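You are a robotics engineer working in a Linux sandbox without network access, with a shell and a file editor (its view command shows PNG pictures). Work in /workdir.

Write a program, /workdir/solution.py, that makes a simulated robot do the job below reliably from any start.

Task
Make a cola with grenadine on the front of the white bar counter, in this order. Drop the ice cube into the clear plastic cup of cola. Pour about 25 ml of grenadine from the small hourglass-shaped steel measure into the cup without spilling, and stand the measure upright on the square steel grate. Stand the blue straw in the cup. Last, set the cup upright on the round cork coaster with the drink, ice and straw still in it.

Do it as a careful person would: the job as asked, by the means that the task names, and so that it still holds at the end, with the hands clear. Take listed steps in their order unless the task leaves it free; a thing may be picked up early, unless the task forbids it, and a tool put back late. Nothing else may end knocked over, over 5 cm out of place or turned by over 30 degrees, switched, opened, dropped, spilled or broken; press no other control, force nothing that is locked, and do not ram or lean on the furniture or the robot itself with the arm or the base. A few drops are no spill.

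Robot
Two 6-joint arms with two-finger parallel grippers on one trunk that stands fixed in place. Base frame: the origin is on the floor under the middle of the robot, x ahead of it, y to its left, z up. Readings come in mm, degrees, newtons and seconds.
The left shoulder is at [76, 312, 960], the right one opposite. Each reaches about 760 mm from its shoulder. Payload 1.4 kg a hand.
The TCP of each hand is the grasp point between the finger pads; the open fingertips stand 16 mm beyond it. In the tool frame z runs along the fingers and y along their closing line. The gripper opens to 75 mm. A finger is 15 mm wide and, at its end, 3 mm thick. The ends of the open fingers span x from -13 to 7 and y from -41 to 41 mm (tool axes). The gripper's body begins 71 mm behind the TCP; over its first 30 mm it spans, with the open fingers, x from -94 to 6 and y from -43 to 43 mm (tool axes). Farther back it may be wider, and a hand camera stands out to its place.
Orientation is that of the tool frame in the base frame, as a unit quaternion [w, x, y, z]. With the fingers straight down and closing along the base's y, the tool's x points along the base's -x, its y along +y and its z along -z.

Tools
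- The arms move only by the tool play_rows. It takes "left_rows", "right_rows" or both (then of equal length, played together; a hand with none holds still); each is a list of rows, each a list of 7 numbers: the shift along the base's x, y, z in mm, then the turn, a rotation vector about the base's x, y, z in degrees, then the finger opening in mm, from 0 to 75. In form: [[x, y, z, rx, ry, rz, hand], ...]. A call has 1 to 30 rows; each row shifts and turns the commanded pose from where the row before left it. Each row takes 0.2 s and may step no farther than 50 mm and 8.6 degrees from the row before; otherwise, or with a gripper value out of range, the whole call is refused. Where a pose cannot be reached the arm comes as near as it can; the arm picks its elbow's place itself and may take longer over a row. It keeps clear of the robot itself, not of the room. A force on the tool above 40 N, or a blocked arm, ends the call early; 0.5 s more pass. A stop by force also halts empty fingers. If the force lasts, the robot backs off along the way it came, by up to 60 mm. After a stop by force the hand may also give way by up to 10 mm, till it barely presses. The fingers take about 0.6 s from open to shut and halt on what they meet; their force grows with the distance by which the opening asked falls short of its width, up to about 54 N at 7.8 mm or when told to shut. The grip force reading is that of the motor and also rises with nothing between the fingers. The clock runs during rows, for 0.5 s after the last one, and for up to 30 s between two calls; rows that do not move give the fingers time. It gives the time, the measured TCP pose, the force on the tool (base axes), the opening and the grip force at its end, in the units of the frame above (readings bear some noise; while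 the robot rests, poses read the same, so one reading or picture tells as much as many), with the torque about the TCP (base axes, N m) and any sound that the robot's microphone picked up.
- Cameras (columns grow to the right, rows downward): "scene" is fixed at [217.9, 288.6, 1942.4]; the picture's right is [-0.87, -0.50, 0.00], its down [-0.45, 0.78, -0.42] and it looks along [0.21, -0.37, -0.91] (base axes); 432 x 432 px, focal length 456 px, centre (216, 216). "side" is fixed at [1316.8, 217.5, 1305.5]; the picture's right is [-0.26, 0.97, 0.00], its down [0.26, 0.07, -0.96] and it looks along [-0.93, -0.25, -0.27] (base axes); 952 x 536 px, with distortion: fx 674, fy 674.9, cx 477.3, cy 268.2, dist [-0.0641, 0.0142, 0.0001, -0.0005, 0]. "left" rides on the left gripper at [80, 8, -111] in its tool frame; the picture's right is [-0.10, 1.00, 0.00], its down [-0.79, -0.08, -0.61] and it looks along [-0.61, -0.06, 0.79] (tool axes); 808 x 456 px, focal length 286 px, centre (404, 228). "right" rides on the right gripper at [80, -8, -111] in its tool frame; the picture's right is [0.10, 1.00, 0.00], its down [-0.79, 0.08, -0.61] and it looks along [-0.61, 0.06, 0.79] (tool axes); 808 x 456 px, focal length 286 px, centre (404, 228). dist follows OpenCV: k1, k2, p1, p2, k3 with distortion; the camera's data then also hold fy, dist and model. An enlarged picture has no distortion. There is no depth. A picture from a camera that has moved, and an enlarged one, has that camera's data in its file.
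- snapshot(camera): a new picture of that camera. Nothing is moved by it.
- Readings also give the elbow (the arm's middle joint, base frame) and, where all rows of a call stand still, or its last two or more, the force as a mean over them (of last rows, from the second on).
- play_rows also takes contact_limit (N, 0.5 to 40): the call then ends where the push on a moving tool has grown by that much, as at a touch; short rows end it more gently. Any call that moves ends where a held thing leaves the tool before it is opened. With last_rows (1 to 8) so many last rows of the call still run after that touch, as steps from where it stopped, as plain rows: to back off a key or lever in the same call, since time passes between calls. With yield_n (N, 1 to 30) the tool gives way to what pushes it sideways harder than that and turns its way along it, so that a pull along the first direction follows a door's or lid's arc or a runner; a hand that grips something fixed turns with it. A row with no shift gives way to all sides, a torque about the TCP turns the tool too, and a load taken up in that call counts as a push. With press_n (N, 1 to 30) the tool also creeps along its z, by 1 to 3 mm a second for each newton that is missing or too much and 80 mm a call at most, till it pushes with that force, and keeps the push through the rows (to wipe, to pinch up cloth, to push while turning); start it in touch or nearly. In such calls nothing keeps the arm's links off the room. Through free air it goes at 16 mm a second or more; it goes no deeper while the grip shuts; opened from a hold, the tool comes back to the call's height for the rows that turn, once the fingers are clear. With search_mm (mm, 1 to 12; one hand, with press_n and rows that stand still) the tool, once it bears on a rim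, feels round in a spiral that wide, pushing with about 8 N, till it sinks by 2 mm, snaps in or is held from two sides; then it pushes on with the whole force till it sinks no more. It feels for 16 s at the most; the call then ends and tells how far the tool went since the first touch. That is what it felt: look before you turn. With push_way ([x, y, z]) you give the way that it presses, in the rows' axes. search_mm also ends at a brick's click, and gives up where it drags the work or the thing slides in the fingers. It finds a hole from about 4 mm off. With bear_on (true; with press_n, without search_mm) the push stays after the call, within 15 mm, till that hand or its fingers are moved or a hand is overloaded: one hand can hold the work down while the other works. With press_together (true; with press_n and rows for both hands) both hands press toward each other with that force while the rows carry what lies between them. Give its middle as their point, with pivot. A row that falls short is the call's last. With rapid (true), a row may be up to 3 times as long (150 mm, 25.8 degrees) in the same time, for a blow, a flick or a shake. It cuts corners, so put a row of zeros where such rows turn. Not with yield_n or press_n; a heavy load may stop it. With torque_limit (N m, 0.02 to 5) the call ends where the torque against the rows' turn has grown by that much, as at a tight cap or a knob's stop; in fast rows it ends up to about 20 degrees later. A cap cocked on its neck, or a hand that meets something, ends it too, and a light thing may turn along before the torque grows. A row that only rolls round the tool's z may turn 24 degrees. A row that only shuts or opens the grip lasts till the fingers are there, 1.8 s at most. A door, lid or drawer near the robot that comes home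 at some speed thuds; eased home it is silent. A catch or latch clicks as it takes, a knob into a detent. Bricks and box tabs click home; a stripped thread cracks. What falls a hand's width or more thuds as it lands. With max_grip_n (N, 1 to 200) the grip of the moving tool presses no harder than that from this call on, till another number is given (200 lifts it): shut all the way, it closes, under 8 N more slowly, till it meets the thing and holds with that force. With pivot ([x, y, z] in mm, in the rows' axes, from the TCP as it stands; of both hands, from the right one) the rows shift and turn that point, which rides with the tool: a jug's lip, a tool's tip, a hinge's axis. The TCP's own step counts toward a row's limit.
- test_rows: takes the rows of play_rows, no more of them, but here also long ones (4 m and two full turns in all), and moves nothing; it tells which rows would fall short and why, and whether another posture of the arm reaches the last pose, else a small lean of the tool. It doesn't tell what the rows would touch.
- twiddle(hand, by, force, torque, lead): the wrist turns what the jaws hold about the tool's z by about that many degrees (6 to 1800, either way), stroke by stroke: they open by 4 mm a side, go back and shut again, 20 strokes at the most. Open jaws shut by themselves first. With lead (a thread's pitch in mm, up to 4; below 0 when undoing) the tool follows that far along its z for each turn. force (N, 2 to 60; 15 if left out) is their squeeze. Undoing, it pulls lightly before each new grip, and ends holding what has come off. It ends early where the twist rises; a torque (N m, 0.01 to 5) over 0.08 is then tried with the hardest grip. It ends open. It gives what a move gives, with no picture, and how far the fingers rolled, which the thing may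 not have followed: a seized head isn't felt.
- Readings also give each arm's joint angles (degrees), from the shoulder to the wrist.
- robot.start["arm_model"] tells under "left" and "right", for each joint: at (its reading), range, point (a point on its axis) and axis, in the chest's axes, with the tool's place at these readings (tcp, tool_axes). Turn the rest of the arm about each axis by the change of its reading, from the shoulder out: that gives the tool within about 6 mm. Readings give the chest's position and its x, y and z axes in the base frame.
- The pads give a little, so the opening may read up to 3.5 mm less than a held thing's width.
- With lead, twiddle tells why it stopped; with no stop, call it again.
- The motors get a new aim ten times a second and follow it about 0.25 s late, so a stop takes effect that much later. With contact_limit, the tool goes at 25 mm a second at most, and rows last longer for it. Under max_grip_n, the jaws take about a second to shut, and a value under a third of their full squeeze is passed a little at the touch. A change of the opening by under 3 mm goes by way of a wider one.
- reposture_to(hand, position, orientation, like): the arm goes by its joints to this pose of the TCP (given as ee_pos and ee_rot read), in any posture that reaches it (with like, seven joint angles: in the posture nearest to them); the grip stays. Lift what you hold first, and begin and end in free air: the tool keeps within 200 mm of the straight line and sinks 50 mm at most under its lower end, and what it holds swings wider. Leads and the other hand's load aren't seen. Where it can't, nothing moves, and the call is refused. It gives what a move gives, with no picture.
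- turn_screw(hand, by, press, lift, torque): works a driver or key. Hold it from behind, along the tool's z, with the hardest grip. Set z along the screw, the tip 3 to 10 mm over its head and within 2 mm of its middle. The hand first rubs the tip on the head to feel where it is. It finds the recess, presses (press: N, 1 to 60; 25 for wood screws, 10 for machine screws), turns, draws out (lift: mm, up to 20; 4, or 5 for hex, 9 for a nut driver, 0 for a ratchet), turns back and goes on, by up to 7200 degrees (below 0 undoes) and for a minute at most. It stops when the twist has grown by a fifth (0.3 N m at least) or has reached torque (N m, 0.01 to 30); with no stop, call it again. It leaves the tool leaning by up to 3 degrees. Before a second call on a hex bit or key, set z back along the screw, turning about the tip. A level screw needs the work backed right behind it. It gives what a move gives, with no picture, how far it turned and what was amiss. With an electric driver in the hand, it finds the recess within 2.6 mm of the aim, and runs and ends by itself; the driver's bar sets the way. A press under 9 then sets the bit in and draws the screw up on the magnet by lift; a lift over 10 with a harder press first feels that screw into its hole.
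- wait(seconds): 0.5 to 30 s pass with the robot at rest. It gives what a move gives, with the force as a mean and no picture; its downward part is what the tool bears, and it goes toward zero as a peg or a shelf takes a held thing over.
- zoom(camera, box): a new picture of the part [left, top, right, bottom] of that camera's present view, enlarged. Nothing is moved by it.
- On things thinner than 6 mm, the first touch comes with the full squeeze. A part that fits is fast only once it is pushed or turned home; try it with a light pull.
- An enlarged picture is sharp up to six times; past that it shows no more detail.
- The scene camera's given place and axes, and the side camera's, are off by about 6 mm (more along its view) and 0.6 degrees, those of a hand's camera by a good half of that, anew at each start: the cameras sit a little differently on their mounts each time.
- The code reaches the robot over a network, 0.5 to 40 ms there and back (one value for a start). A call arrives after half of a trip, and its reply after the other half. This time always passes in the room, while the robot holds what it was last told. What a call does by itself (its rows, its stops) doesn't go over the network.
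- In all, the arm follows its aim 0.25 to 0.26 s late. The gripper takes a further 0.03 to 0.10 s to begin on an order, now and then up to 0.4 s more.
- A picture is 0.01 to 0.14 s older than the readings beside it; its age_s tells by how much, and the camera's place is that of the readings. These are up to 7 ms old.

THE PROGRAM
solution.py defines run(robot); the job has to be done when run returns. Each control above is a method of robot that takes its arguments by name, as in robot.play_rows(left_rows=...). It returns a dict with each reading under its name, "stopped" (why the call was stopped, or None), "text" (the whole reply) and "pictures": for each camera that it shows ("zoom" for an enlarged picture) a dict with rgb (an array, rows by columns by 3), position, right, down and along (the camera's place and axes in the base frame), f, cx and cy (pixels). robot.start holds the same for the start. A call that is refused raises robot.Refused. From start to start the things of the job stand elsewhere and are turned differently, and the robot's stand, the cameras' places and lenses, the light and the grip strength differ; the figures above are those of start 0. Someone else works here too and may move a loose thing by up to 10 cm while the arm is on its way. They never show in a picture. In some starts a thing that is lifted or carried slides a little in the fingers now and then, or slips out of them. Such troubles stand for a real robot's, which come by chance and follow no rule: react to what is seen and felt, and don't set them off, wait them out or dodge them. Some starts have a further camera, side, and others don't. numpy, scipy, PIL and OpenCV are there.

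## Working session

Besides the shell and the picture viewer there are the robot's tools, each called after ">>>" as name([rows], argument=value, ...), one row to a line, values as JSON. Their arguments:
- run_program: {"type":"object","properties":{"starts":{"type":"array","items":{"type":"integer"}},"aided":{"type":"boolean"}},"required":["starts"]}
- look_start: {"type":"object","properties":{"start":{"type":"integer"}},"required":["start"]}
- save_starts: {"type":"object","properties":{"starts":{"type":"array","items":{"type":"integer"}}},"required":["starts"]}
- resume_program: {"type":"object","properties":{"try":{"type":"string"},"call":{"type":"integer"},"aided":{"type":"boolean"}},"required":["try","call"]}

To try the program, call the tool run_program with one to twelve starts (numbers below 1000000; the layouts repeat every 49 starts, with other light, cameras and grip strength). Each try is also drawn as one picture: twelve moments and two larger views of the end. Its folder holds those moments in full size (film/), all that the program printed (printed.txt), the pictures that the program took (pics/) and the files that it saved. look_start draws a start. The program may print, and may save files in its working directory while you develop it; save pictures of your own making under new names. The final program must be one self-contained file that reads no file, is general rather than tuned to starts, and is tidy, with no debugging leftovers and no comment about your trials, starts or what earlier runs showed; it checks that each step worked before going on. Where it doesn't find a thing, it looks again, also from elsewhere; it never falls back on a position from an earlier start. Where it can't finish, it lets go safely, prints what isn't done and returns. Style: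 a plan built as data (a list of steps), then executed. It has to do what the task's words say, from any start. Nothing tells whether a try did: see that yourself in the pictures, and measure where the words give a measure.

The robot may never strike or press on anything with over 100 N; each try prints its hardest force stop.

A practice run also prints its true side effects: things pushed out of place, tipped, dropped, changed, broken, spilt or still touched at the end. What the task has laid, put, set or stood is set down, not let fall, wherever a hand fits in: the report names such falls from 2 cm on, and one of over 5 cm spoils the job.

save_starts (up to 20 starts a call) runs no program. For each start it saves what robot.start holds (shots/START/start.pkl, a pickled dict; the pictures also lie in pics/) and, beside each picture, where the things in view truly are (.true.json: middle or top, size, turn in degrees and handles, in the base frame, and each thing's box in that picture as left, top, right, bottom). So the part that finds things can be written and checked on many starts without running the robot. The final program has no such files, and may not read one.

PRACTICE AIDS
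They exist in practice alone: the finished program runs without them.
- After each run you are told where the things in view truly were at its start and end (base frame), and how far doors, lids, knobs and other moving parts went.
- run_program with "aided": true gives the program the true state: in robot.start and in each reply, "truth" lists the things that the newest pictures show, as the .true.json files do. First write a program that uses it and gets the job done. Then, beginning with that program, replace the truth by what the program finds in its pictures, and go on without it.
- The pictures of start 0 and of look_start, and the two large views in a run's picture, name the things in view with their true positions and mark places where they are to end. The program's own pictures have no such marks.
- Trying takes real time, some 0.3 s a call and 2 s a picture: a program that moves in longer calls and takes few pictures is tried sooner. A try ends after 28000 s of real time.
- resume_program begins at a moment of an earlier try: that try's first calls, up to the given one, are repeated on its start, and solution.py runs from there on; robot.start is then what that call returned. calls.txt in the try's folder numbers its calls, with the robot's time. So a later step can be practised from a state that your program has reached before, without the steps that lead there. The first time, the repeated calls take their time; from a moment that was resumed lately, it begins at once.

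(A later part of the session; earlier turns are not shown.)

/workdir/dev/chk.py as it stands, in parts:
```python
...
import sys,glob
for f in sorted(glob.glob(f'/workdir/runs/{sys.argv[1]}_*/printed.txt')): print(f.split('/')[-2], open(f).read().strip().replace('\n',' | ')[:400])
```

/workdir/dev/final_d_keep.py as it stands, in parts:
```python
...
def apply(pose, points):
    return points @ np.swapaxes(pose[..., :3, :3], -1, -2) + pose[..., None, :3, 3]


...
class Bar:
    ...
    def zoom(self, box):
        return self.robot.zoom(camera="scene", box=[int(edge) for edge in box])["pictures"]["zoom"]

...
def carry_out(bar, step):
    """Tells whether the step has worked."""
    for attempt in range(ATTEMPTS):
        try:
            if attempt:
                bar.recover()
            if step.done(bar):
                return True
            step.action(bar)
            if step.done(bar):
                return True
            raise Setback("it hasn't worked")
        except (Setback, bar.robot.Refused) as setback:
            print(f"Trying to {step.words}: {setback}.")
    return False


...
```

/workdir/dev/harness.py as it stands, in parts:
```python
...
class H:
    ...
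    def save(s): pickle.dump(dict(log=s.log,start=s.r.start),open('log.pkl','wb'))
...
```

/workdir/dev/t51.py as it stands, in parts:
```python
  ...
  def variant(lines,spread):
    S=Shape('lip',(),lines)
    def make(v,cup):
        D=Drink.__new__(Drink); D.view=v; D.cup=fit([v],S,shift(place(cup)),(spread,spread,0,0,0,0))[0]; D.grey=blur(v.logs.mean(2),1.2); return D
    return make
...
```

```bash
cd /workdir; grep -v zoom runs/052_start659/calls.txt | sed -n 28,60p | tr '\n' ';'; echo; echo; grep -v zoom runs/052_start670/calls.txt | sed -n 28,75p | tr '\n' ';'; rm -f a.png; python3 - <<'EOF'
import cv2
a=cv2.imread('/workdir/runs/052_start659/film.png')[:600]; b=cv2.imread('/workdir/runs/052_start670/film.png')[:600]
cv2.imwrite('/workdir/a.png',cv2.vconcat([a,b]))
EOF
```

```text
80 125.8 s play_rows;81 126.5 s play_rows;82 127.2 s play_rows;83 129.6 s play_rows;84 131.1 s play_rows;85 132.8 s play_rows;86 138.3 s play_rows;93 145.2 s play_rows;96 147.6 s play_rows;99 150.8 s play_rows;100 152.3 s play_rows;101 155.0 s play_rows;102 155.7 s play_rows;103 156.4 s reposture_to;104 158.4 s play_rows;105 163.5 s play_rows;132 174.4 s play_rows;135 177.3 s play_rows;138 181.3 s play_rows;139 183.0 s play_rows;140 184.5 s play_rows;141 186.6 s play_rows;142 191.8 s play_rows;160 200.7 s play_rows;163 203.4 s play_rows;166 207.3 s play_rows;167 209.0 s play_rows;168 210.2 s play_rows;169 212.3 s play_rows;170 217.4 s play_rows;188 226.0 s play_rows;191 228.6 s play_rows;194 232.4 s play_rows;

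63 139.1 s play_rows;64 139.8 s play_rows;65 144.5 s play_rows;66 146.6 s play_rows;67 152.1 s play_rows;79 163.2 s play_rows;82 166.9 s play_rows;83 167.8 s play_rows;84 168.4 s play_rows;85 169.4 s play_rows;86 170.1 s play_rows;87 173.4 s play_rows;88 175.5 s play_rows;89 181.0 s play_rows;105 190.7 s play_rows;108 194.1 s play_rows;111 198.0 s play_rows;112 201.3 s play_rows;113 203.4 s play_rows;114 208.3 s play_rows;117 211.6 s play_rows;118 213.9 s play_rows;119 215.7 s play_rows;120 217.4 s play_rows;121 221.9 s play_rows;128 229.8 s play_rows;131 232.8 s play_rows;134 236.6 s play_rows;135 238.1 s play_rows;136 240.8 s play_rows;138 246.6 s play_rows;141 249.5 s play_rows;142 251.2 s play_rows;143 255.3 s play_rows;144 259.4 s play_rows;145 262.9 s wait;146 269.0 s play_rows;147 270.5 s wait;148 276.4 s play_rows;150 281.5 s play_rows;151 286.4 s play_rows;152 288.3 s play_rows;153 289.0 s play_rows;154 289.7 s play_rows;155 290.4 s play_rows;156 291.1 s play_rows;157 292.1 s play_rows;158 294.0 s play_rows;
```

View /workdir/a.png

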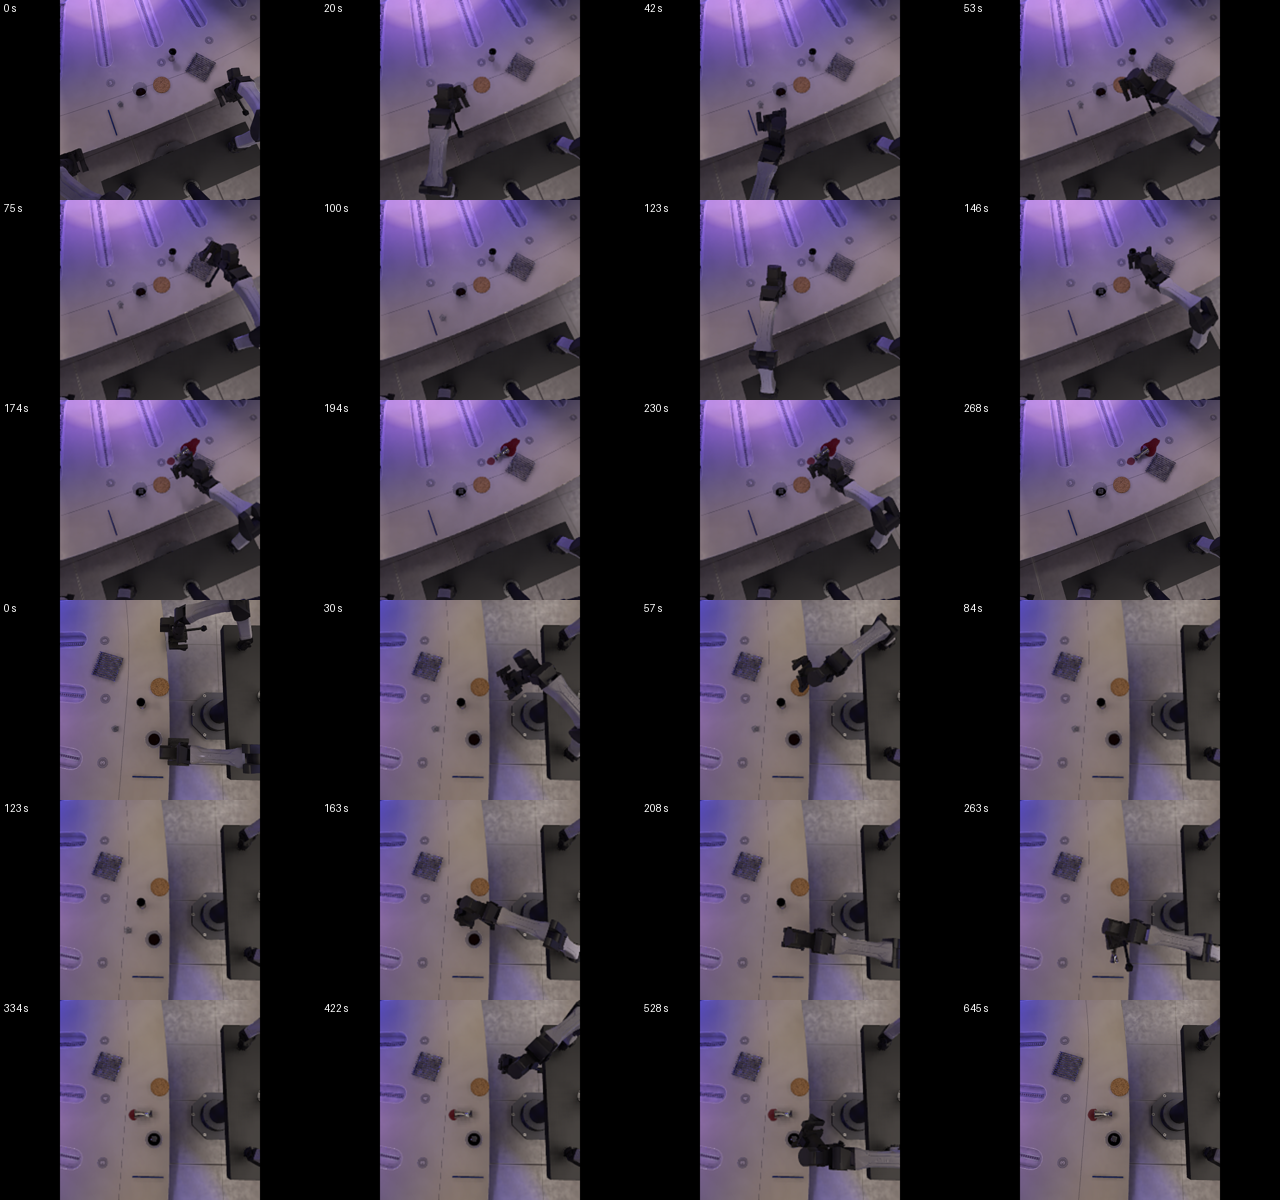

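```bash
cd /workdir; grep -v zoom runs/052_start670/calls.txt | sed -n 75,92p | tr '\n' ';'; echo; python3 - <<'EOF'
import json,glob,os
for run,lo,hi in (('052_start670',165,200),('052_start659',105,135)):
    for f in sorted(glob.glob(f'/workdir/runs/{run}/pics/*.json')):
        n=int(os.path.basename(f)[:3])
        if lo<=n<=hi:
            d=json.load(open(f)); print(run,os.path.basename(f),[round(x) for x in d['position']], round(d['f']), end=' | ')
    print()
EOF
```

```text
158 294.0 s play_rows;159 299.3 s play_rows;165 304.8 s play_rows;166 308.7 s play_rows;169 312.1 s play_rows;172 315.9 s play_rows;173 317.6 s play_rows;174 321.2 s play_rows;175 321.9 s reposture_to;176 323.8 s play_rows;177 327.7 s play_rows;178 331.6 s play_rows;201 338.4 s play_rows;202 340.5 s play_rows;217 343.6 s play_rows;218 345.9 s play_rows;230 350.4 s play_rows;231 352.7 s play_rows;
052_start670 165_zoom.json [479, 356, 1049] 286 | 052_start670 166_zoom.json [522, 248, 1928] 2580 | 052_start670 177_zoom.json [522, 248, 1928] 1876 | 052_start670 190_zoom.json [522, 248, 1928] 2580 | 052_start670 191_zoom.json [522, 248, 1928] 2580 | 052_start670 192_zoom.json [522, 248, 1928] 1976 | 052_start670 193_zoom.json [522, 248, 1928] 2042 | 052_start670 194_zoom.json [522, 248, 1928] 2580 | 052_start670 197_zoom.json [403, 0, 974] 286 | 052_start670 198_zoom.json [522, 248, 1928] 2580 | 052_start670 200_zoom.json [416, 15, 945] 286 | 
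052_start659 106_zoom.json [198, 89, 1958] 2058 | 052_start659 107_zoom.json [198, 89, 1958] 2487 | 052_start659 108_zoom.json [198, 89, 1958] 2487 | 052_start659 109_zoom.json [198, 89, 1958] 2487 | 052_start659 110_zoom.json [198, 89, 1958] 1968 | 052_start659 111_zoom.json [198, 89, 1958] 2296 | 052_start659 113_zoom.json [488, -184, 970] 286 | 052_start659 114_zoom.json [198, 89, 1958] 2487 | 052_start659 117_zoom.json [509, -188, 939] 286 | 052_start659 118_zoom.json [198, 89, 1958] 2487 | 052_start659 128_zoom.json [198, 89, 1958] 1244 | 052_start659 129_zoom.json [198, 89, 1958] 1244 | 052_start659 130_zoom.json [198, 89, 1958] 1244 | 052_start659 131_zoom.json [198, 89, 1958] 1244 | 052_start659 132_zoom.json [198, 89, 1958] 1244 | 052_start659 133_zoom.json [198, 89, 1958] 1244 | 052_start659 134_zoom.json [198, 89, 1958] 1244 | 052_start659 135_zoom.json [198, 89, 1958] 1244 | 
```

```bash
cd /workdir; grep -H "slipped\|left the tool" runs/*/printed.txt | sed 's/runs\///; s/\/printed.txt//; s/the commanded pose is now the measured one//; s/Trying to //' | cut -c1-170; echo; ls runs | cut -c1-3 | uniq -c | awk '{printf "%s:%s ",$2,$1}'; echo; for d in runs/0[12]*_* runs/03*_* runs/04*_*; do if [ -f $d/log.txt ] && grep -q "left the tool\|slipped" $d/log.txt; then echo "== $d"; grep -B4 -m2 "STOPPED.*left the tool\|slipped" $d/log.txt | cut -c1-170; fi; done 2>/dev/null | head -110
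```

```text
019_start356:[142]   STOPPED stopped in row 13 (right hand): the held thing left the tool; 
019_start356:pour the grenadine into the cup: the right arm was stopped (stopped in row 13 (right hand): the held thing left the tool; ).
020_start356:[146]   STOPPED stopped in row 1 (right hand): the held thing left the tool; 
021_start356:[146]   STOPPED stopped in row 3 (right hand): the held thing left the tool; 
027_start441:drop the ice cube into the cup: the ice cube has slipped from the fingers.
027_start441:stand the straw in the cup: the straw has slipped from the fingers.
027_start444:drop the ice cube into the cup: the ice cube has slipped from the fingers.
027_start444:stand the straw in the cup: the straw has slipped from the fingers.
027_start445:drop the ice cube into the cup: the ice cube has slipped from the fingers.
027_start445:[168]   STOPPED stopped in row 13 (right hand): the held thing left the tool; 
027_start445:pour the grenadine into the cup: the right arm was stopped (stopped in row 13 (right hand): the held thing left the tool; ).
027_start458:drop the ice cube into the cup: the ice cube has slipped from the fingers.
027_start458:stand the straw in the cup: the straw has slipped from the fingers.
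027_start459:drop the ice cube into the cup: the ice cube has slipped from the fingers.
027_start459:stand the straw in the cup: the straw has slipped from the fingers.
027_start461:drop the ice cube into the cup: the ice cube has slipped from the fingers.
027_start461:stand the straw in the cup: the straw has slipped from the fingers.
027_start463:drop the ice cube into the cup: the ice cube has slipped from the fingers.
027_start463:stand the straw in the cup: the straw has slipped from the fingers.
027_start467:drop the ice cube into the cup: the ice cube has slipped from the fingers.
027_start467:[152]   STOPPED stopped in row 8 (right hand): the held thing left the tool; 
027_start467:drop the ice cube into the cup: the right arm was stopped (stopped in row 8 (right hand): the held thing left the tool; ).
027_start467:stand the straw in the cup: the straw has slipped from the fingers.
027_start477:drop the ice cube into the cup: the ice cube has slipped from the fingers.
027_start477:stand the straw in the cup: the straw has slipped from the fingers.
027_start485:drop the ice cube into the cup: the ice cube has slipped from the fingers.
027_start485:stand the straw in the cup: the straw has slipped from the fingers.
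028_start467:drop the ice cube into the cup: the ice cube has slipped from the fingers.
028_start467:stand the straw in the cup: the straw has slipped from the fingers.
028_start467:[285]   STOPPED stopped in row 13 (left hand): the held thing left the tool; 
028_start467:stand the straw in the cup: the left arm was stopped (stopped in row 13 (left hand): the held thing left the tool; ).
028_start485:drop the ice cube into the cup: the ice cube has slipped from the fingers.
028_start485:stand the straw in the cup: the straw has slipped from the fingers.
028_start500:drop the ice cube into the cup: the ice cube has slipped from the fingers.
028_start500:stand the straw in the cup: the straw has slipped from the fingers.
028_start512:drop the ice cube into the cup: the ice cube has slipped from the fingers.
028_start512:stand the straw in the cup: the straw has slipped from the fingers.
028_start523:drop the ice cube into the cup: the ice cube has slipped from the fingers.
028_start523:stand the straw in the cup: the straw has slipped from the fingers.
028_start542:drop the ice cube into the cup: the ice cube has slipped from the fingers.
028_start542:stand the straw in the cup: the straw has slipped from the fingers.
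028_start557:drop the ice cube into the cup: the ice cube has slipped from the fingers.
028_start559:drop the ice cube into the cup: the ice cube has slipped from the fingers.
028_start559:stand the straw in the cup: the straw has slipped from the fingers.
030_start618:pour the grenadine into the cup: the right arm was stopped (stopped in row 8 (right hand): the held thing left the tool; ).
030_start619:drop the ice cube into the cup: the left arm was stopped (stopped in row 8 (left hand): the held thing left the tool; ).
040_start611:[233]   STOPPED stopped in row 2 (left hand): the held thing left the tool; 
040_start620:[105]   STOPPED stopped in row 2 (left hand): the held thing left the tool; 
041_start628:pour the grenadine into the cup: the right arm was stopped (stopped in row 11 (right hand): the held thing left the tool; ).
043_start356:[104]   STOPPED stopped in row 8 (left hand): the held thing left the tool; 
043_start356:drop the ice cube into the cup: the left arm was stopped (stopped in row 8 (left hand): the held thing left the tool; ).
044_start445:[139]   STOPPED stopped in row 10 (right hand): the held thing left the tool; 
044_start445:pour the grenadine into the cup: the right arm was stopped (stopped in row 10 (right hand): the held thing left the tool; ).
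044_start624:[97]   STOPPED stopped in row 9 (left hand): the held thing left the tool; 
044_start624:drop the ice cube into the cup: the left arm was stopped (stopped in row 9 (left hand): the held thing left the tool; ).
046_start640:drop the ice cube into the cup: the left arm was stopped (stopped in row 9 (left hand): the held thing left the tool; ).
047_start645:drop the ice cube into the cup: the left arm was stopped (stopped in row 10 (left hand): the held thing left the tool; ).
047_start647:drop the ice cube into the cup: the left arm was stopped (stopped in row 8 (left hand): the held thing left the tool; ).
047_start651:pour the grenadine into the cup: the measure has slipped from the fingers.
047_start651:pour the grenadine into the cup: the right arm was stopped (stopped in row 2 (right hand): the held thing left the tool; ).
052_start659:pour the grenadine into the cup: the measure has slipped from the fingers.
052_start659:pour the grenadine into the cup: the right arm was stopped (stopped in row 2 (right hand): the held thing left the tool; ).
052_start670:stand the measure on the grate: the right arm was stopped (stopped in row 11 (right hand): the held thing left the tool; ).
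052_start671:drop the ice cube into the cup: the left arm was stopped (stopped in row 10 (left hand): the held thing left the tool; ).

004:1 005:1 006:1 007:4 008:12 009:12 010:1 011:1 012:2 013:1 014:3 015:12 016:1 017:10 018:12 019:10 020:1 021:1 022:1 023:1 024:1 025:1 026:10 027:10 028:8 029:10 030:10 031:4 032:4 033:6 034:1 035:1 036:1 037:1 038:6 039:6 040:8 041:10 042:1 043:5 044:6 045:6 046:10 047:10 048:1 049:1 050:1 051:1 052:10 
== runs/019_start356
[136] grip 0 right 41.5 tcp [ 659.  -280.7  973.4] shifted [-0.   0.1  0. ] q [  3.  30.  96. -16.  94.   1.]
[138] sight 0.35 chi 3.1 [-0.2  0.2 -0.4]
[138] held hand 0.50 [ 1.5 -1.4 -0.4 -0.9  0.2  0. ] measure est-true [ 2.4 -1.6  0.2] tilt 2/2 pic [34]
[138] picked call 91 measure est-true [ 2.4 -1.6 -0.8] tilt 2/2
[142]   STOPPED stopped in row 13 (right hand): the held thing left the tool; the commanded pose is now the measured one
== runs/020_start356
[142] row 0 w 41.5 tcp [ 655.2 -274.3  993.1] measure in tool [26.8 -0.8  8.7] tilt 2 pic 17
[143] row 2 w 41.5 tcp [ 655.9 -252.7 1002.2] measure in tool [26.9 -1.2  8.8] tilt 2 pic 18
[144] row 4 w 41.5 tcp [ 653.3 -230.4 1013.7] measure in tool [26.5 -1.   8.3] tilt 2 pic 19
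[145] row 6 w 19.2 tcp [ 653.2 -206.8 1037.3] measure in tool [113.7  61.6  30.8] tilt 88 pic 20
[146]   STOPPED stopped in row 1 (right hand): the held thing left the tool; the commanded pose is now the measured one
== runs/021_start356
[140] held hand 0.49 [ 0.9 -1.3 -1.2 -0.9  0.6  0. ] measure est-true [ 2.  -1.  -0.7] tilt 2/1 pic [14]
[140] picked call 96 measure est-true [ 2.  -1.  -0.7] tilt 2/1
[142] w 42.0 tcp [ 656.  -263.   996.8] in tool [27.7  1.2  8.2] tilt 2 pic 16
[144] w 42.0 tcp [ 653.7 -229.1 1014.8] in tool [26.8 -0.5  7.9] tilt 2 pic 17
[146]   STOPPED stopped in row 3 (right hand): the held thing left the tool; the commanded pose is now the measured one
== runs/027_start441
[91] settle [-0.4 -0.4 -0.2] -> [-0.4 -0.4 -0.2] 0
[94] grip 0 left 25.7 tcp [510.9 188.7 919.3] shifted [-0.1  1.1 -0.9] q [ 18.  33.  76.  48. 110.  42.]
[96] picked call 56 ice cube est-true [ 0.5 -0.9  0.1] tilt 1/1
[98] TEST DROP ice cube [487.1 132.  988.9]
[102] SETBACK the ice cube has slipped from the fingers
--
[246] lower [ 0.1  1.3  0.2  0.1 -0.8 -0. ] 6 z None
[250] grip 0 left 6.0 tcp [477.3 273.4 916.9] shifted [ 0.3 -0.8 -0.5] q [ 4. 36. 71. 61. 91.  2.]
[252] picked call 186 straw est-true [1.2 1.1 1.8] tilt 90/90
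[253] TEST DROP straw [475.  274.7 947.1]
[256] SETBACK the straw has slipped from the fingers
== runs/027_start444
[91] settle [-0.3 -1.   1.1] -> [-0.3 -1.   1.1] 0
[95] grip 0 left 25.8 tcp [508.7 381.3 917.7] shifted [-0.4 -0.2 -3.8] q [ -7.  28.  85.  43. 107.  29.]
[97] picked call 55 ice cube est-true [-5.5 -2.3 -0. ] tilt 0/0
[99] TEST DROP ice cube [539.9 316.9 991.4]
[103] SETBACK the ice cube has slipped from the fingers
--
[264]   MOVED straw [ 0. -3.  0.] tilt 90 hands [59, 1113] call 180
[264] grip 0 left 5.8 tcp [487.8 464.8 917.2] shifted [ 0.2 -2.3  0.1] q [-21.  37.  70.  56.  84. -26.]
[266] picked call 182 straw est-true [-2.9 -4.4  1.1] tilt 90/90
[267] TEST DROP straw [486.5 462.6 946.9]
[270] SETBACK the straw has slipped from the fingers
== runs/027_start445
[94] grip 0 left 25.7 tcp [406.4 191.6 920.1] shifted [-0.2  0.1 -0.5] q [ 15.   8. 112.  33.  78. -27.]
[96] picked call 57 ice cube est-true [ 0.3 -1.7  1. ] tilt 0/0
[98] TEST DROP ice cube [ 429.   164.3 1017.7]
[99]   reply heard thud
[102] SETBACK the ice cube has slipped from the fingers
--
[164] sight 0.36 chi 1.8 [ 0.   0.  -0.6]
[164] held hand 0.44 [ 1.6 -0.8 -0.8 -0.6 -1.   0. ] measure est-true [ 1.7  2.4 -0.7] tilt 1/2 pic [60]
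[164] picked call 136 measure est-true [ 1.7  2.4 -0.7] tilt 1/2
[168]   MOVED coaster [-8.  2.  0.] tilt 0 hands [834, 202] call 137
[168]   STOPPED stopped in row 13 (right hand): the held thing left the tool; the commanded pose is now the measured one
== runs/027_start458
[93] settle [-0.4 -0.2  0.7] -> [-0.4 -0.2  0.7] 0
[96] grip 0 left 25.5 tcp [383.9 153.4 919.7] shifted [ 0.7  0.5 -1.4] q [ 20.   8. 112.  36.  72. -38.]
[99] picked call 57 ice cube est-true [-1.3 -1.6  0.4] tilt 1/0
[101] TEST DROP ice cube [ 518.    79.7 1032.7]
[105] SETBACK the ice cube has slipped from the fingers
--
[252] lower [ 1.   0.1 -0.5 -0.1 -0.9  0.1] 6 z None
[255] grip 0 left 6.2 tcp [478.6 272.  916.8] shifted [0.8 0.5 0.1] q [ 4. 36. 70. 61. 90.  3.]
[257] picked call 189 straw est-true [-1.4  1.2  0.4] tilt 90/90
[258] TEST DROP straw [474.4 267.4 972.7]
[261] SETBACK the straw has slipped from the fingers
== runs/027_start459
[96] settle [0.5 1.2 0.4] -> [0.5 1.2 0.4] 0
[100] grip 0 left 25.5 tcp [662.6 366.9 921.1] shifted [ 2.2 -0.3  1.2] q [-10.  51.  51.  33.  69. -24.]
[102] picked call 59 ice cube est-true [-0.6  1.5  0.6] tilt 0/1
[103] TEST DROP ice cube [646.6 363.  954.3]
[107] SETBACK the ice cube has slipped from the fingers
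--
[299] grip 0 left 5.7 tcp [481.7 469.5 917.2] shifted [ 1.1 -0.6 -0.3] q [-22.  34.  74.  52.  85. -20.]
[301] picked call 228 straw est-true [1.  2.1 1.8] tilt 90/90
[303] TEST DROP straw [ 525.1  413.4 1066. ]
[305]   reply heard thud
[306] SETBACK the straw has slipped from the fingers
== runs/027_start461
[116] settle [-0.9 -0.6  0.7] -> [-0.9 -0.6  0.7] 0
[120] grip 0 left 25.8 tcp [458.1 316.3 920.4] shifted [ 1.  -0.2 -0.7] q [ -2.  14. 105.  34.  90.  -2.]
[122] picked call 84 ice cube est-true [-0.1  2.4  0.4] tilt 0/0
[123] TEST DROP ice cube [485.1 251.6 980.5]
[128] SETBACK the ice cube has slipped from the fingers
--
[276] settle [-0.8  0.3 -0.8] -> [-0.8  0.3 -0.8] 0
[279] lower [-0.   0.7  0.6  0.3 -0.1  0.1] 5 z None
[282] grip 0 left 6.0 tcp [496.2 372.9 918.2] shifted [ 0.4  0.3 -0.1] q [-9. 33. 76. 55. 89. -8.]
[284] TEST DROP straw [496.6 372.7 942.7]
[286] SETBACK the straw has slipped from the fingers
== runs/027_start463
[99] grip 0 left 25.5 tcp [504.7 194.5 918.4] shifted [ 0.2 -1.6 -0.4] q [ 17.  30.  82.  46. 108.  38.]
[102] picked call 57 ice cube est-true [-0.5 -0.   0.1] tilt 0/0
[104] TEST DROP ice cube [ 498.9  145.1 1016.7]
[105]   reply heard thud
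[108] SETBACK the ice cube has slipped from the fingers
--
[259] lower [ 1.1  0.4 -0.5  0.  -0.6  0. ] 6 z None
[262] grip 0 left 5.9 tcp [490.3 269.1 917.2] shifted [ 1.6 -1.4  0.2] q [ 4. 30. 80. 52. 91.  3.]
[264] picked call 186 straw est-true [2.1 0.3 0.2] tilt 90/90
[265] TEST DROP straw [492.7 270.7 969.5]
[268] SETBACK the straw has slipped from the fingers
== runs/027_start467
[105] settle [ 0.4  0.2 -1.2] -> [ 0.4  0.2 -1.2] 0
[108] grip 0 right 25.5 tcp [513.8  75.4 919.3] shifted [0.9 1.2 0.4] q [39. 52. 48. 42. 84. -9.]
[110] picked call 59 ice cube est-true [-2.2  2.5 -0.9] tilt 0/1
[112] TEST DROP ice cube [ 534.3   17.6 1000.3]
[116] SETBACK the ice cube has slipped from the fingers
--
[142] fit scene 0.70 [ 0.6 -0.6 -0.   0.   0.  -2.2] ice cube est-true [-1.9  1.3 -1. ] tilt 0/90 pic [38]
```

```bash
cd /workdir; grep -v zoom runs/030_start618/calls.txt | sed -n 28,52p | tr '\n' ';'; echo; cat runs/030_start618/printed.txt; for d in runs/044_start445 runs/027_start445; do echo == $d; grep -B7 -A8 -m1 "STOPPED.*left the tool" $d/log.txt | cut -c1-330; done; cat > solution.py <<'EOF'
import numpy as np
from PIL import Image
def show(r, tag):
    t = [x for x in r.get("truth", []) if "measure" in str(x)]
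    print(tag, r["time"], r["right_ee_pos"], r["right_gripper_width"], r["right_grip_force"], r["stopped"], [(x["centre"], x["tilt"]) for x in t])
def run(robot):
    show(robot.start, "start")
    r = robot.play_rows(right_rows=[[0, 0, dz, 0, 0, 0, 0] for dz in (9, 15.4, 10.7, 6.9, 6.9, 6.9, 6.9, 6.9, 5.7, 3.4, 1.1)])
    show(r, "lift")
    show(robot.wait(seconds=0.5), "after")
EOF
```

```text
68 120.1 s play_rows;69 123.8 s play_rows;72 126.5 s play_rows;75 129.9 s play_rows;76 131.8 s play_rows;77 133.9 s play_rows;79 136.8 s play_rows;80 137.5 s reposture_to;81 139.5 s play_rows;82 145.4 s play_rows;106 157.0 s play_rows;109 159.8 s play_rows;112 163.3 s play_rows;113 164.8 s play_rows;114 166.9 s play_rows;116 173.3 s play_rows;119 176.7 s play_rows;120 177.4 s play_rows;121 178.1 s play_rows;122 182.2 s play_rows;123 186.4 s play_rows;124 189.9 s wait;125 195.8 s play_rows;126 197.3 s wait;127 202.6 s play_rows;
Trying to pour the grenadine into the cup: the right arm was stopped (stopped in row 8 (right hand): the held thing left the tool; the commanded pose is now the measured one).
The drink has risen by about 25 ml.
The drink stands on the coaster.
== runs/044_start445
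[134] held hand 0.47 [-0.8  0.4 -0.6  0.2  0.3 -0. ] measure est-true [-1.6  1.4  0.5] tilt 2/2 pic [30]
[134] held hand 0.47 [-1.9  0.3  9.4  0.   1.7  0. ] measure est-true [-1.8  1.5  0.5] tilt 3/2 pic [31]
[134] held hand 0.37 [ 20.4  -0.1  17.1  -0.6 -11.8   0. ] measure est-true [ 9.9  1.6 -2.4] tilt 10/2 pic [32]
[134] picked call 86 measure est-true [-1.6  1.4 -0.5] tilt 2/2
[134] steer 6 foot [(645.0, -282.0, 919.0), (645.0, -282.0, 916.0), (645.0, -282.0, 912.0), (645.0, -282.0, 907.0), (645.0, -282.0, 904.0), (645.0, -282.0, 904.0)] cup [483.6 103.2 900. ]
[136] SLID measure est-true [ 0.5  1.3 22.1] tilt 3/3 39.9
[136] steer 18 foot [(644.0, -281.0, 924.0), (644.0, -274.0, 926.0), (644.0, -261.0, 929.0), (644.0, -246.0, 933.0), (643.0, -231.0, 938.0), (641.0, -216.0, 942.0), (639.0, -201.0, 946.0), (637.0, -187.0, 950.0), (634.0, -172.0, 954.0), (630.0, -157.0, 959.0), (626.0, -143.0, 963.0), (622.0, -129.0, 967.0), (616.0, -115.0, 971.0
[139]   STOPPED stopped in row 10 (right hand): the held thing left the tool; the commanded pose is now the measured one
[140] SETBACK the right arm was stopped (stopped in row 10 (right hand): the held thing left the tool; the commanded pose is now the measured one)
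[146] mosaic
[146] find 0.79 coaster est-true [-2.3 -0.3  0. ] tilt 0/0
[146] find 0.73 cup est-true [-1.4  0.  -0.5] tilt 0/0
[146] find 0.68 grate est-true [0.  2.3 0. ] tilt 0/0
[146] find 0.94 straw est-true [-2.  -1.2 -0.5] tilt 90/90
[146] mosaic
[146] find 0.79 coaster est-true [-2.3 -0.3  0. ] tilt 0/0
== runs/027_start445
[158] fit hand 0.41 [-0.8  0.6  0.   0.   0.   0. ] measure est-true [-0.3  2.2  0. ] tilt 0/0 pic [58]
[161] settle [ 1.1 -0.5  0.2] -> [ 1.1 -0.5  0.2] 0
[162] grip 0 right 39.3 tcp [ 657.6 -278.8  964.4] shifted [-0.   0.8 -0. ] q [  2.  30.  94. -17.  92.   2.]
[164] sight 0.36 chi 1.8 [ 0.   0.  -0.6]
[164] held hand 0.44 [ 1.6 -0.8 -0.8 -0.6 -1.   0. ] measure est-true [ 1.7  2.4 -0.7] tilt 1/2 pic [60]
[164] picked call 136 measure est-true [ 1.7  2.4 -0.7] tilt 1/2
[168]   MOVED coaster [-8.  2.  0.] tilt 0 hands [834, 202] call 137
[168]   STOPPED stopped in row 13 (right hand): the held thing left the tool; the commanded pose is now the measured one
[169] SETBACK the right arm was stopped (stopped in row 13 (right hand): the held thing left the tool; the commanded pose is now the measured one)
[176] mosaic
[176] find 0.83 coaster est-true [-1.2  0.8  0. ] tilt 0/0
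[176] find 0.71 cup est-true [-1.2  0.3 -0.5] tilt 0/0
[176] fit scene 0.57 [-1.7 -3.3  0.   0.   0.   0.1] grate est-true [1.8 2.7 0. ] tilt 0/0 pic [63]
[176] fit scene 0.57 [-1.7 -3.3 -0.   0.   0.   0.2] grate est-true [ 1.8  2.7 -0. ] tilt 0/0 pic [64]
[176] fit scene 0.39 [-1.6 -2.   0.   0.   0.  -1.7] grate est-true [412.  238.9   0. ] tilt 0/0 pic [65]
[176] fit scene 0.31 [-0.2 -8.4  0.   0.   0.  -0.4] grate est-true [194.2 253.3   0. ] tilt 0/0 pic [66]
```

>>> resume_program(try="052_start659", call=100, aided=true)

```text
start 659: the program ran to its end; ended at 156 s after 2 calls; force stops 0; side effects: none; picture: runs/053_start659/film.png
truly, at the start (base frame, mm): ice cube middle [511.0, 196.0, 912.0], turned -64.0 degrees; clear plastic cup middle [529.0, 65.0, 941.0], turned 96.0 degrees; spirit measure middle [665.0, -181.0, 944.0], turned -86.0 degrees; drip tray grate middle [549.0, -317.0, 907.0], turned 128.0 degrees; paper straw middle [430.0, 270.0, 904.0], turned -90.0 degrees; cup lane top [529.0, 65.0, 904.0], turned 96.0 degrees; coaster middle [533.0, -63.0, 903.0], turned 97.0 degrees
truly, at the end (base frame, mm): ice cube middle [536.0, 63.0, 916.0], turned -116.0 degrees; clear plastic cup middle [529.0, 65.0, 941.0], turned 96.0 degrees; spirit measure middle [670.0, -170.0, 944.0], turned -71.0 degrees; drip tray grate middle [549.0, -317.0, 907.0], turned 128.0 degrees; paper straw middle [430.0, 270.0, 904.0], turned -90.0 degrees; cup lane top [529.0, 65.0, 904.0], turned 96.0 degrees; coaster middle [533.0, -63.0, 903.0], turned 97.0 degrees
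start 152.3 [672.9, -181.6, 969.0] 41.0 54.9 None [([666.0, -181.0, 944.0], 0)]
lift 155.5 [675.7, -180.5, 1033.4] 0.1 29.2 stopped in row 11 (right hand): the held thing left the tool; the commanded pose is now the measured one [([670.0, -170.0, 944.0], 0)]
after 156.5 [675.7, -180.5, 1033.5] 0.1 29.4 None [([670.0, -170.0, 944.0], 0)]
```

```bash
cd /workdir; cat > solution.py <<'EOF'
import numpy as np
from scipy.spatial.transform import Rotation as R
from PIL import Image
_v = open('/workdir/dev/variant.txt').read().split('\n'); open('/workdir/dev/variant.txt', 'w').write('\n'.join(_v[1:]))
X0, Z0, P0, X1, Z1, P1 = map(float, _v[0].split())
def show(r, tag):
    t = [x for x in r.get("truth", []) if "measure" in str(x)]
    print(tag, r["time"], r["right_ee_pos"], r["right_gripper_width"], r["right_grip_force"], (r["stopped"] or "")[:18], [(x["centre"], x["tilt"]) for x in t])
def pose(r): return np.array(r["right_ee_pos"]), R.from_quat(np.roll(r["right_ee_rot"], -1))
def pic(robot, tag):
    z = robot.zoom(camera="right", box=[200, 0, 600, 400]); Image.fromarray(z["pictures"]["zoom"]["rgb"]).save(f"{tag}.png")
def run(robot):
    print(_v[0]); r = robot.start; p, q = pose(r)
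    rim = p + q.apply((-X0, 0, -Z0))
    q1 = q * R.from_euler("y", P1 - P0, degrees=True); p1 = rim + q1.apply((X1, 0, Z1))
    for i in range(5):
        p, q = pose(r); d = np.r_[p1 - p, (q1 * q.inv()).as_rotvec(degrees=True)]
        if np.linalg.norm(d[:3]) < 1.5: break
        n = 4 if i == 0 else 1
        r = robot.play_rows(right_rows=[[*map(float, d / n), 75]] * n)
    print("off", (pose(r)[0] - p1).round(1))
    r = robot.play_rows(right_rows=[[0] * 7] * 4, max_grip_n=200); show(r, "grip"); pic(robot, "grip")
    r = robot.play_rows(right_rows=[[0, 0, dz, 0, 0, 0, 0] for dz in (9, 15.4, 10.7, 6.9, 6.9, 6.9, 6.9, 6.9, 5.7, 3.4, 1.1)])
    show(r, "lift")
    if not r["stopped"]:
        r = robot.play_rows(right_rows=[[0, 0, dz, 0, 0, 0, 0] for dz in (4, 7, 7, 7, 7, 7, 4)]); show(r, "higher")
    show(robot.wait(seconds=0.5), "after"); pic(robot, "after")
EOF
printf '16.5 11 20 33 27 31\n16.5 11 20 16.5 11 20\n16.5 11 20 36 12 31\n' > dev/variant.txt
```

```text
(no output)
```

>>> resume_program(try="052_start659", call=99, aided=true)

```text
start 659: the program ran to its end; ended at 160 s after 8 calls; force stops 0; side effects: jigger is still touched; picture: runs/054_start659/film.png
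truly, at the start (base frame, mm): ice cube middle [511.0, 196.0, 912.0], turned -64.0 degrees; clear plastic cup middle [529.0, 65.0, 941.0], turned 96.0 degrees; spirit measure middle [665.0, -181.0, 944.0], turned -86.0 degrees; drip tray grate middle [549.0, -317.0, 907.0], turned 128.0 degrees; paper straw middle [430.0, 270.0, 904.0], turned -90.0 degrees; cup lane top [529.0, 65.0, 904.0], turned 96.0 degrees; coaster middle [533.0, -63.0, 903.0], turned 97.0 degrees
truly, at the end (base frame, mm): ice cube middle [536.0, 63.0, 916.0], turned -116.0 degrees; clear plastic cup middle [529.0, 65.0, 941.0], turned 96.0 degrees; spirit measure middle [665.0, -184.0, 1021.0], turned -70.0 degrees; drip tray grate middle [549.0, -317.0, 907.0], turned 128.0 degrees; paper straw middle [430.0, 270.0, 904.0], turned -90.0 degrees; cup lane top [529.0, 65.0, 904.0], turned 96.0 degrees; coaster middle [533.0, -63.0, 903.0], turned 97.0 degrees
16.5 11 20 33 27 31
off [0.8 0.4 1.2]
grip 154.3 [674.8, -181.8, 947.4] 39.1 54.8  [([665.0, -181.0, 944.0], 0)]
lift 157.2 [672.4, -183.2, 1004.5] 39.8 54.8  [([665.0, -184.0, 965.0], 7)]
higher 159.1 [672.5, -183.0, 1059.8] 39.8 54.7  [([665.0, -184.0, 1021.0], 8)]
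after 160.1 [672.5, -183.0, 1060.0] 39.8 54.4  [([665.0, -184.0, 1021.0], 8)]
```

>>> resume_program(try="052_start659", call=99, aided=true)

```text
start 659: the program ran to its end; ended at 156 s after 5 calls; force stops 0; side effects: none; picture: runs/055_start659/film.png
truly, at the start (base frame, mm): ice cube middle [511.0, 196.0, 912.0], turned -64.0 degrees; clear plastic cup middle [529.0, 65.0, 941.0], turned 96.0 degrees; spirit measure middle [665.0, -181.0, 944.0], turned -86.0 degrees; drip tray grate middle [549.0, -317.0, 907.0], turned 128.0 degrees; paper straw middle [430.0, 270.0, 904.0], turned -90.0 degrees; cup lane top [529.0, 65.0, 904.0], turned 96.0 degrees; coaster middle [533.0, -63.0, 903.0], turned 97.0 degrees
truly, at the end (base frame, mm): ice cube middle [536.0, 63.0, 916.0], turned -116.0 degrees; clear plastic cup middle [529.0, 65.0, 941.0], turned 96.0 degrees; spirit measure middle [672.0, -180.0, 944.0], turned -72.0 degrees; drip tray grate middle [549.0, -317.0, 907.0], turned 128.0 degrees; paper straw middle [430.0, 270.0, 904.0], turned -90.0 degrees; cup lane top [529.0, 65.0, 904.0], turned 96.0 degrees; coaster middle [533.0, -63.0, 903.0], turned 97.0 degrees
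16.5 11 20 16.5 11 20
off [0. 0. 0.]
grip 152.3 [672.8, -181.9, 969.0] 41.0 55.2  [([666.0, -181.0, 944.0], 0)]
lift 155.4 [675.4, -181.1, 1033.0] 0.3 29.4 stopped in row 11  [([672.0, -180.0, 944.0], 0)]
after 156.4 [675.3, -181.1, 1033.0] 0.3 29.1  [([672.0, -180.0, 944.0], 0)]
```

>>> resume_program(try="052_start659", call=99, aided=true)

```text
start 659: the program ran to its end; ended at 158 s after 8 calls; force stops 0; side effects: jigger tipped; spilled 30 ml or g; something was spilt; picture: runs/056_start659/film.png
truly, at the start (base frame, mm): ice cube middle [511.0, 196.0, 912.0], turned -64.0 degrees; clear plastic cup middle [529.0, 65.0, 941.0], turned 96.0 degrees; spirit measure middle [665.0, -181.0, 944.0], turned -86.0 degrees; drip tray grate middle [549.0, -317.0, 907.0], turned 128.0 degrees; paper straw middle [430.0, 270.0, 904.0], turned -90.0 degrees; cup lane top [529.0, 65.0, 904.0], turned 96.0 degrees; coaster middle [533.0, -63.0, 903.0], turned 97.0 degrees
truly, at the end (base frame, mm): ice cube middle [536.0, 63.0, 916.0], turned -116.0 degrees; clear plastic cup middle [529.0, 65.0, 941.0], turned 96.0 degrees; spirit measure middle [704.0, -176.0, 920.0], turned -85.0 degrees; drip tray grate middle [549.0, -317.0, 907.0], turned 128.0 degrees; paper straw middle [430.0, 270.0, 904.0], turned -90.0 degrees; cup lane top [529.0, 65.0, 904.0], turned 96.0 degrees; coaster middle [533.0, -63.0, 903.0], turned 97.0 degrees
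16.5 11 20 36 12 31
off [ 1.  -0.1  0.8]
grip 155.2 [660.5, -182.1, 951.8] 34.2 55.1  [([668.0, -180.0, 945.0], 5)]
lift 157.3 [661.8, -181.6, 988.6] 0.0 35.7 stopped in row 7 ( [([704.0, -176.0, 920.0], 88)]
after 158.3 [661.3, -181.4, 987.3] 0.0 36.4  [([704.0, -176.0, 920.0], 88)]
```

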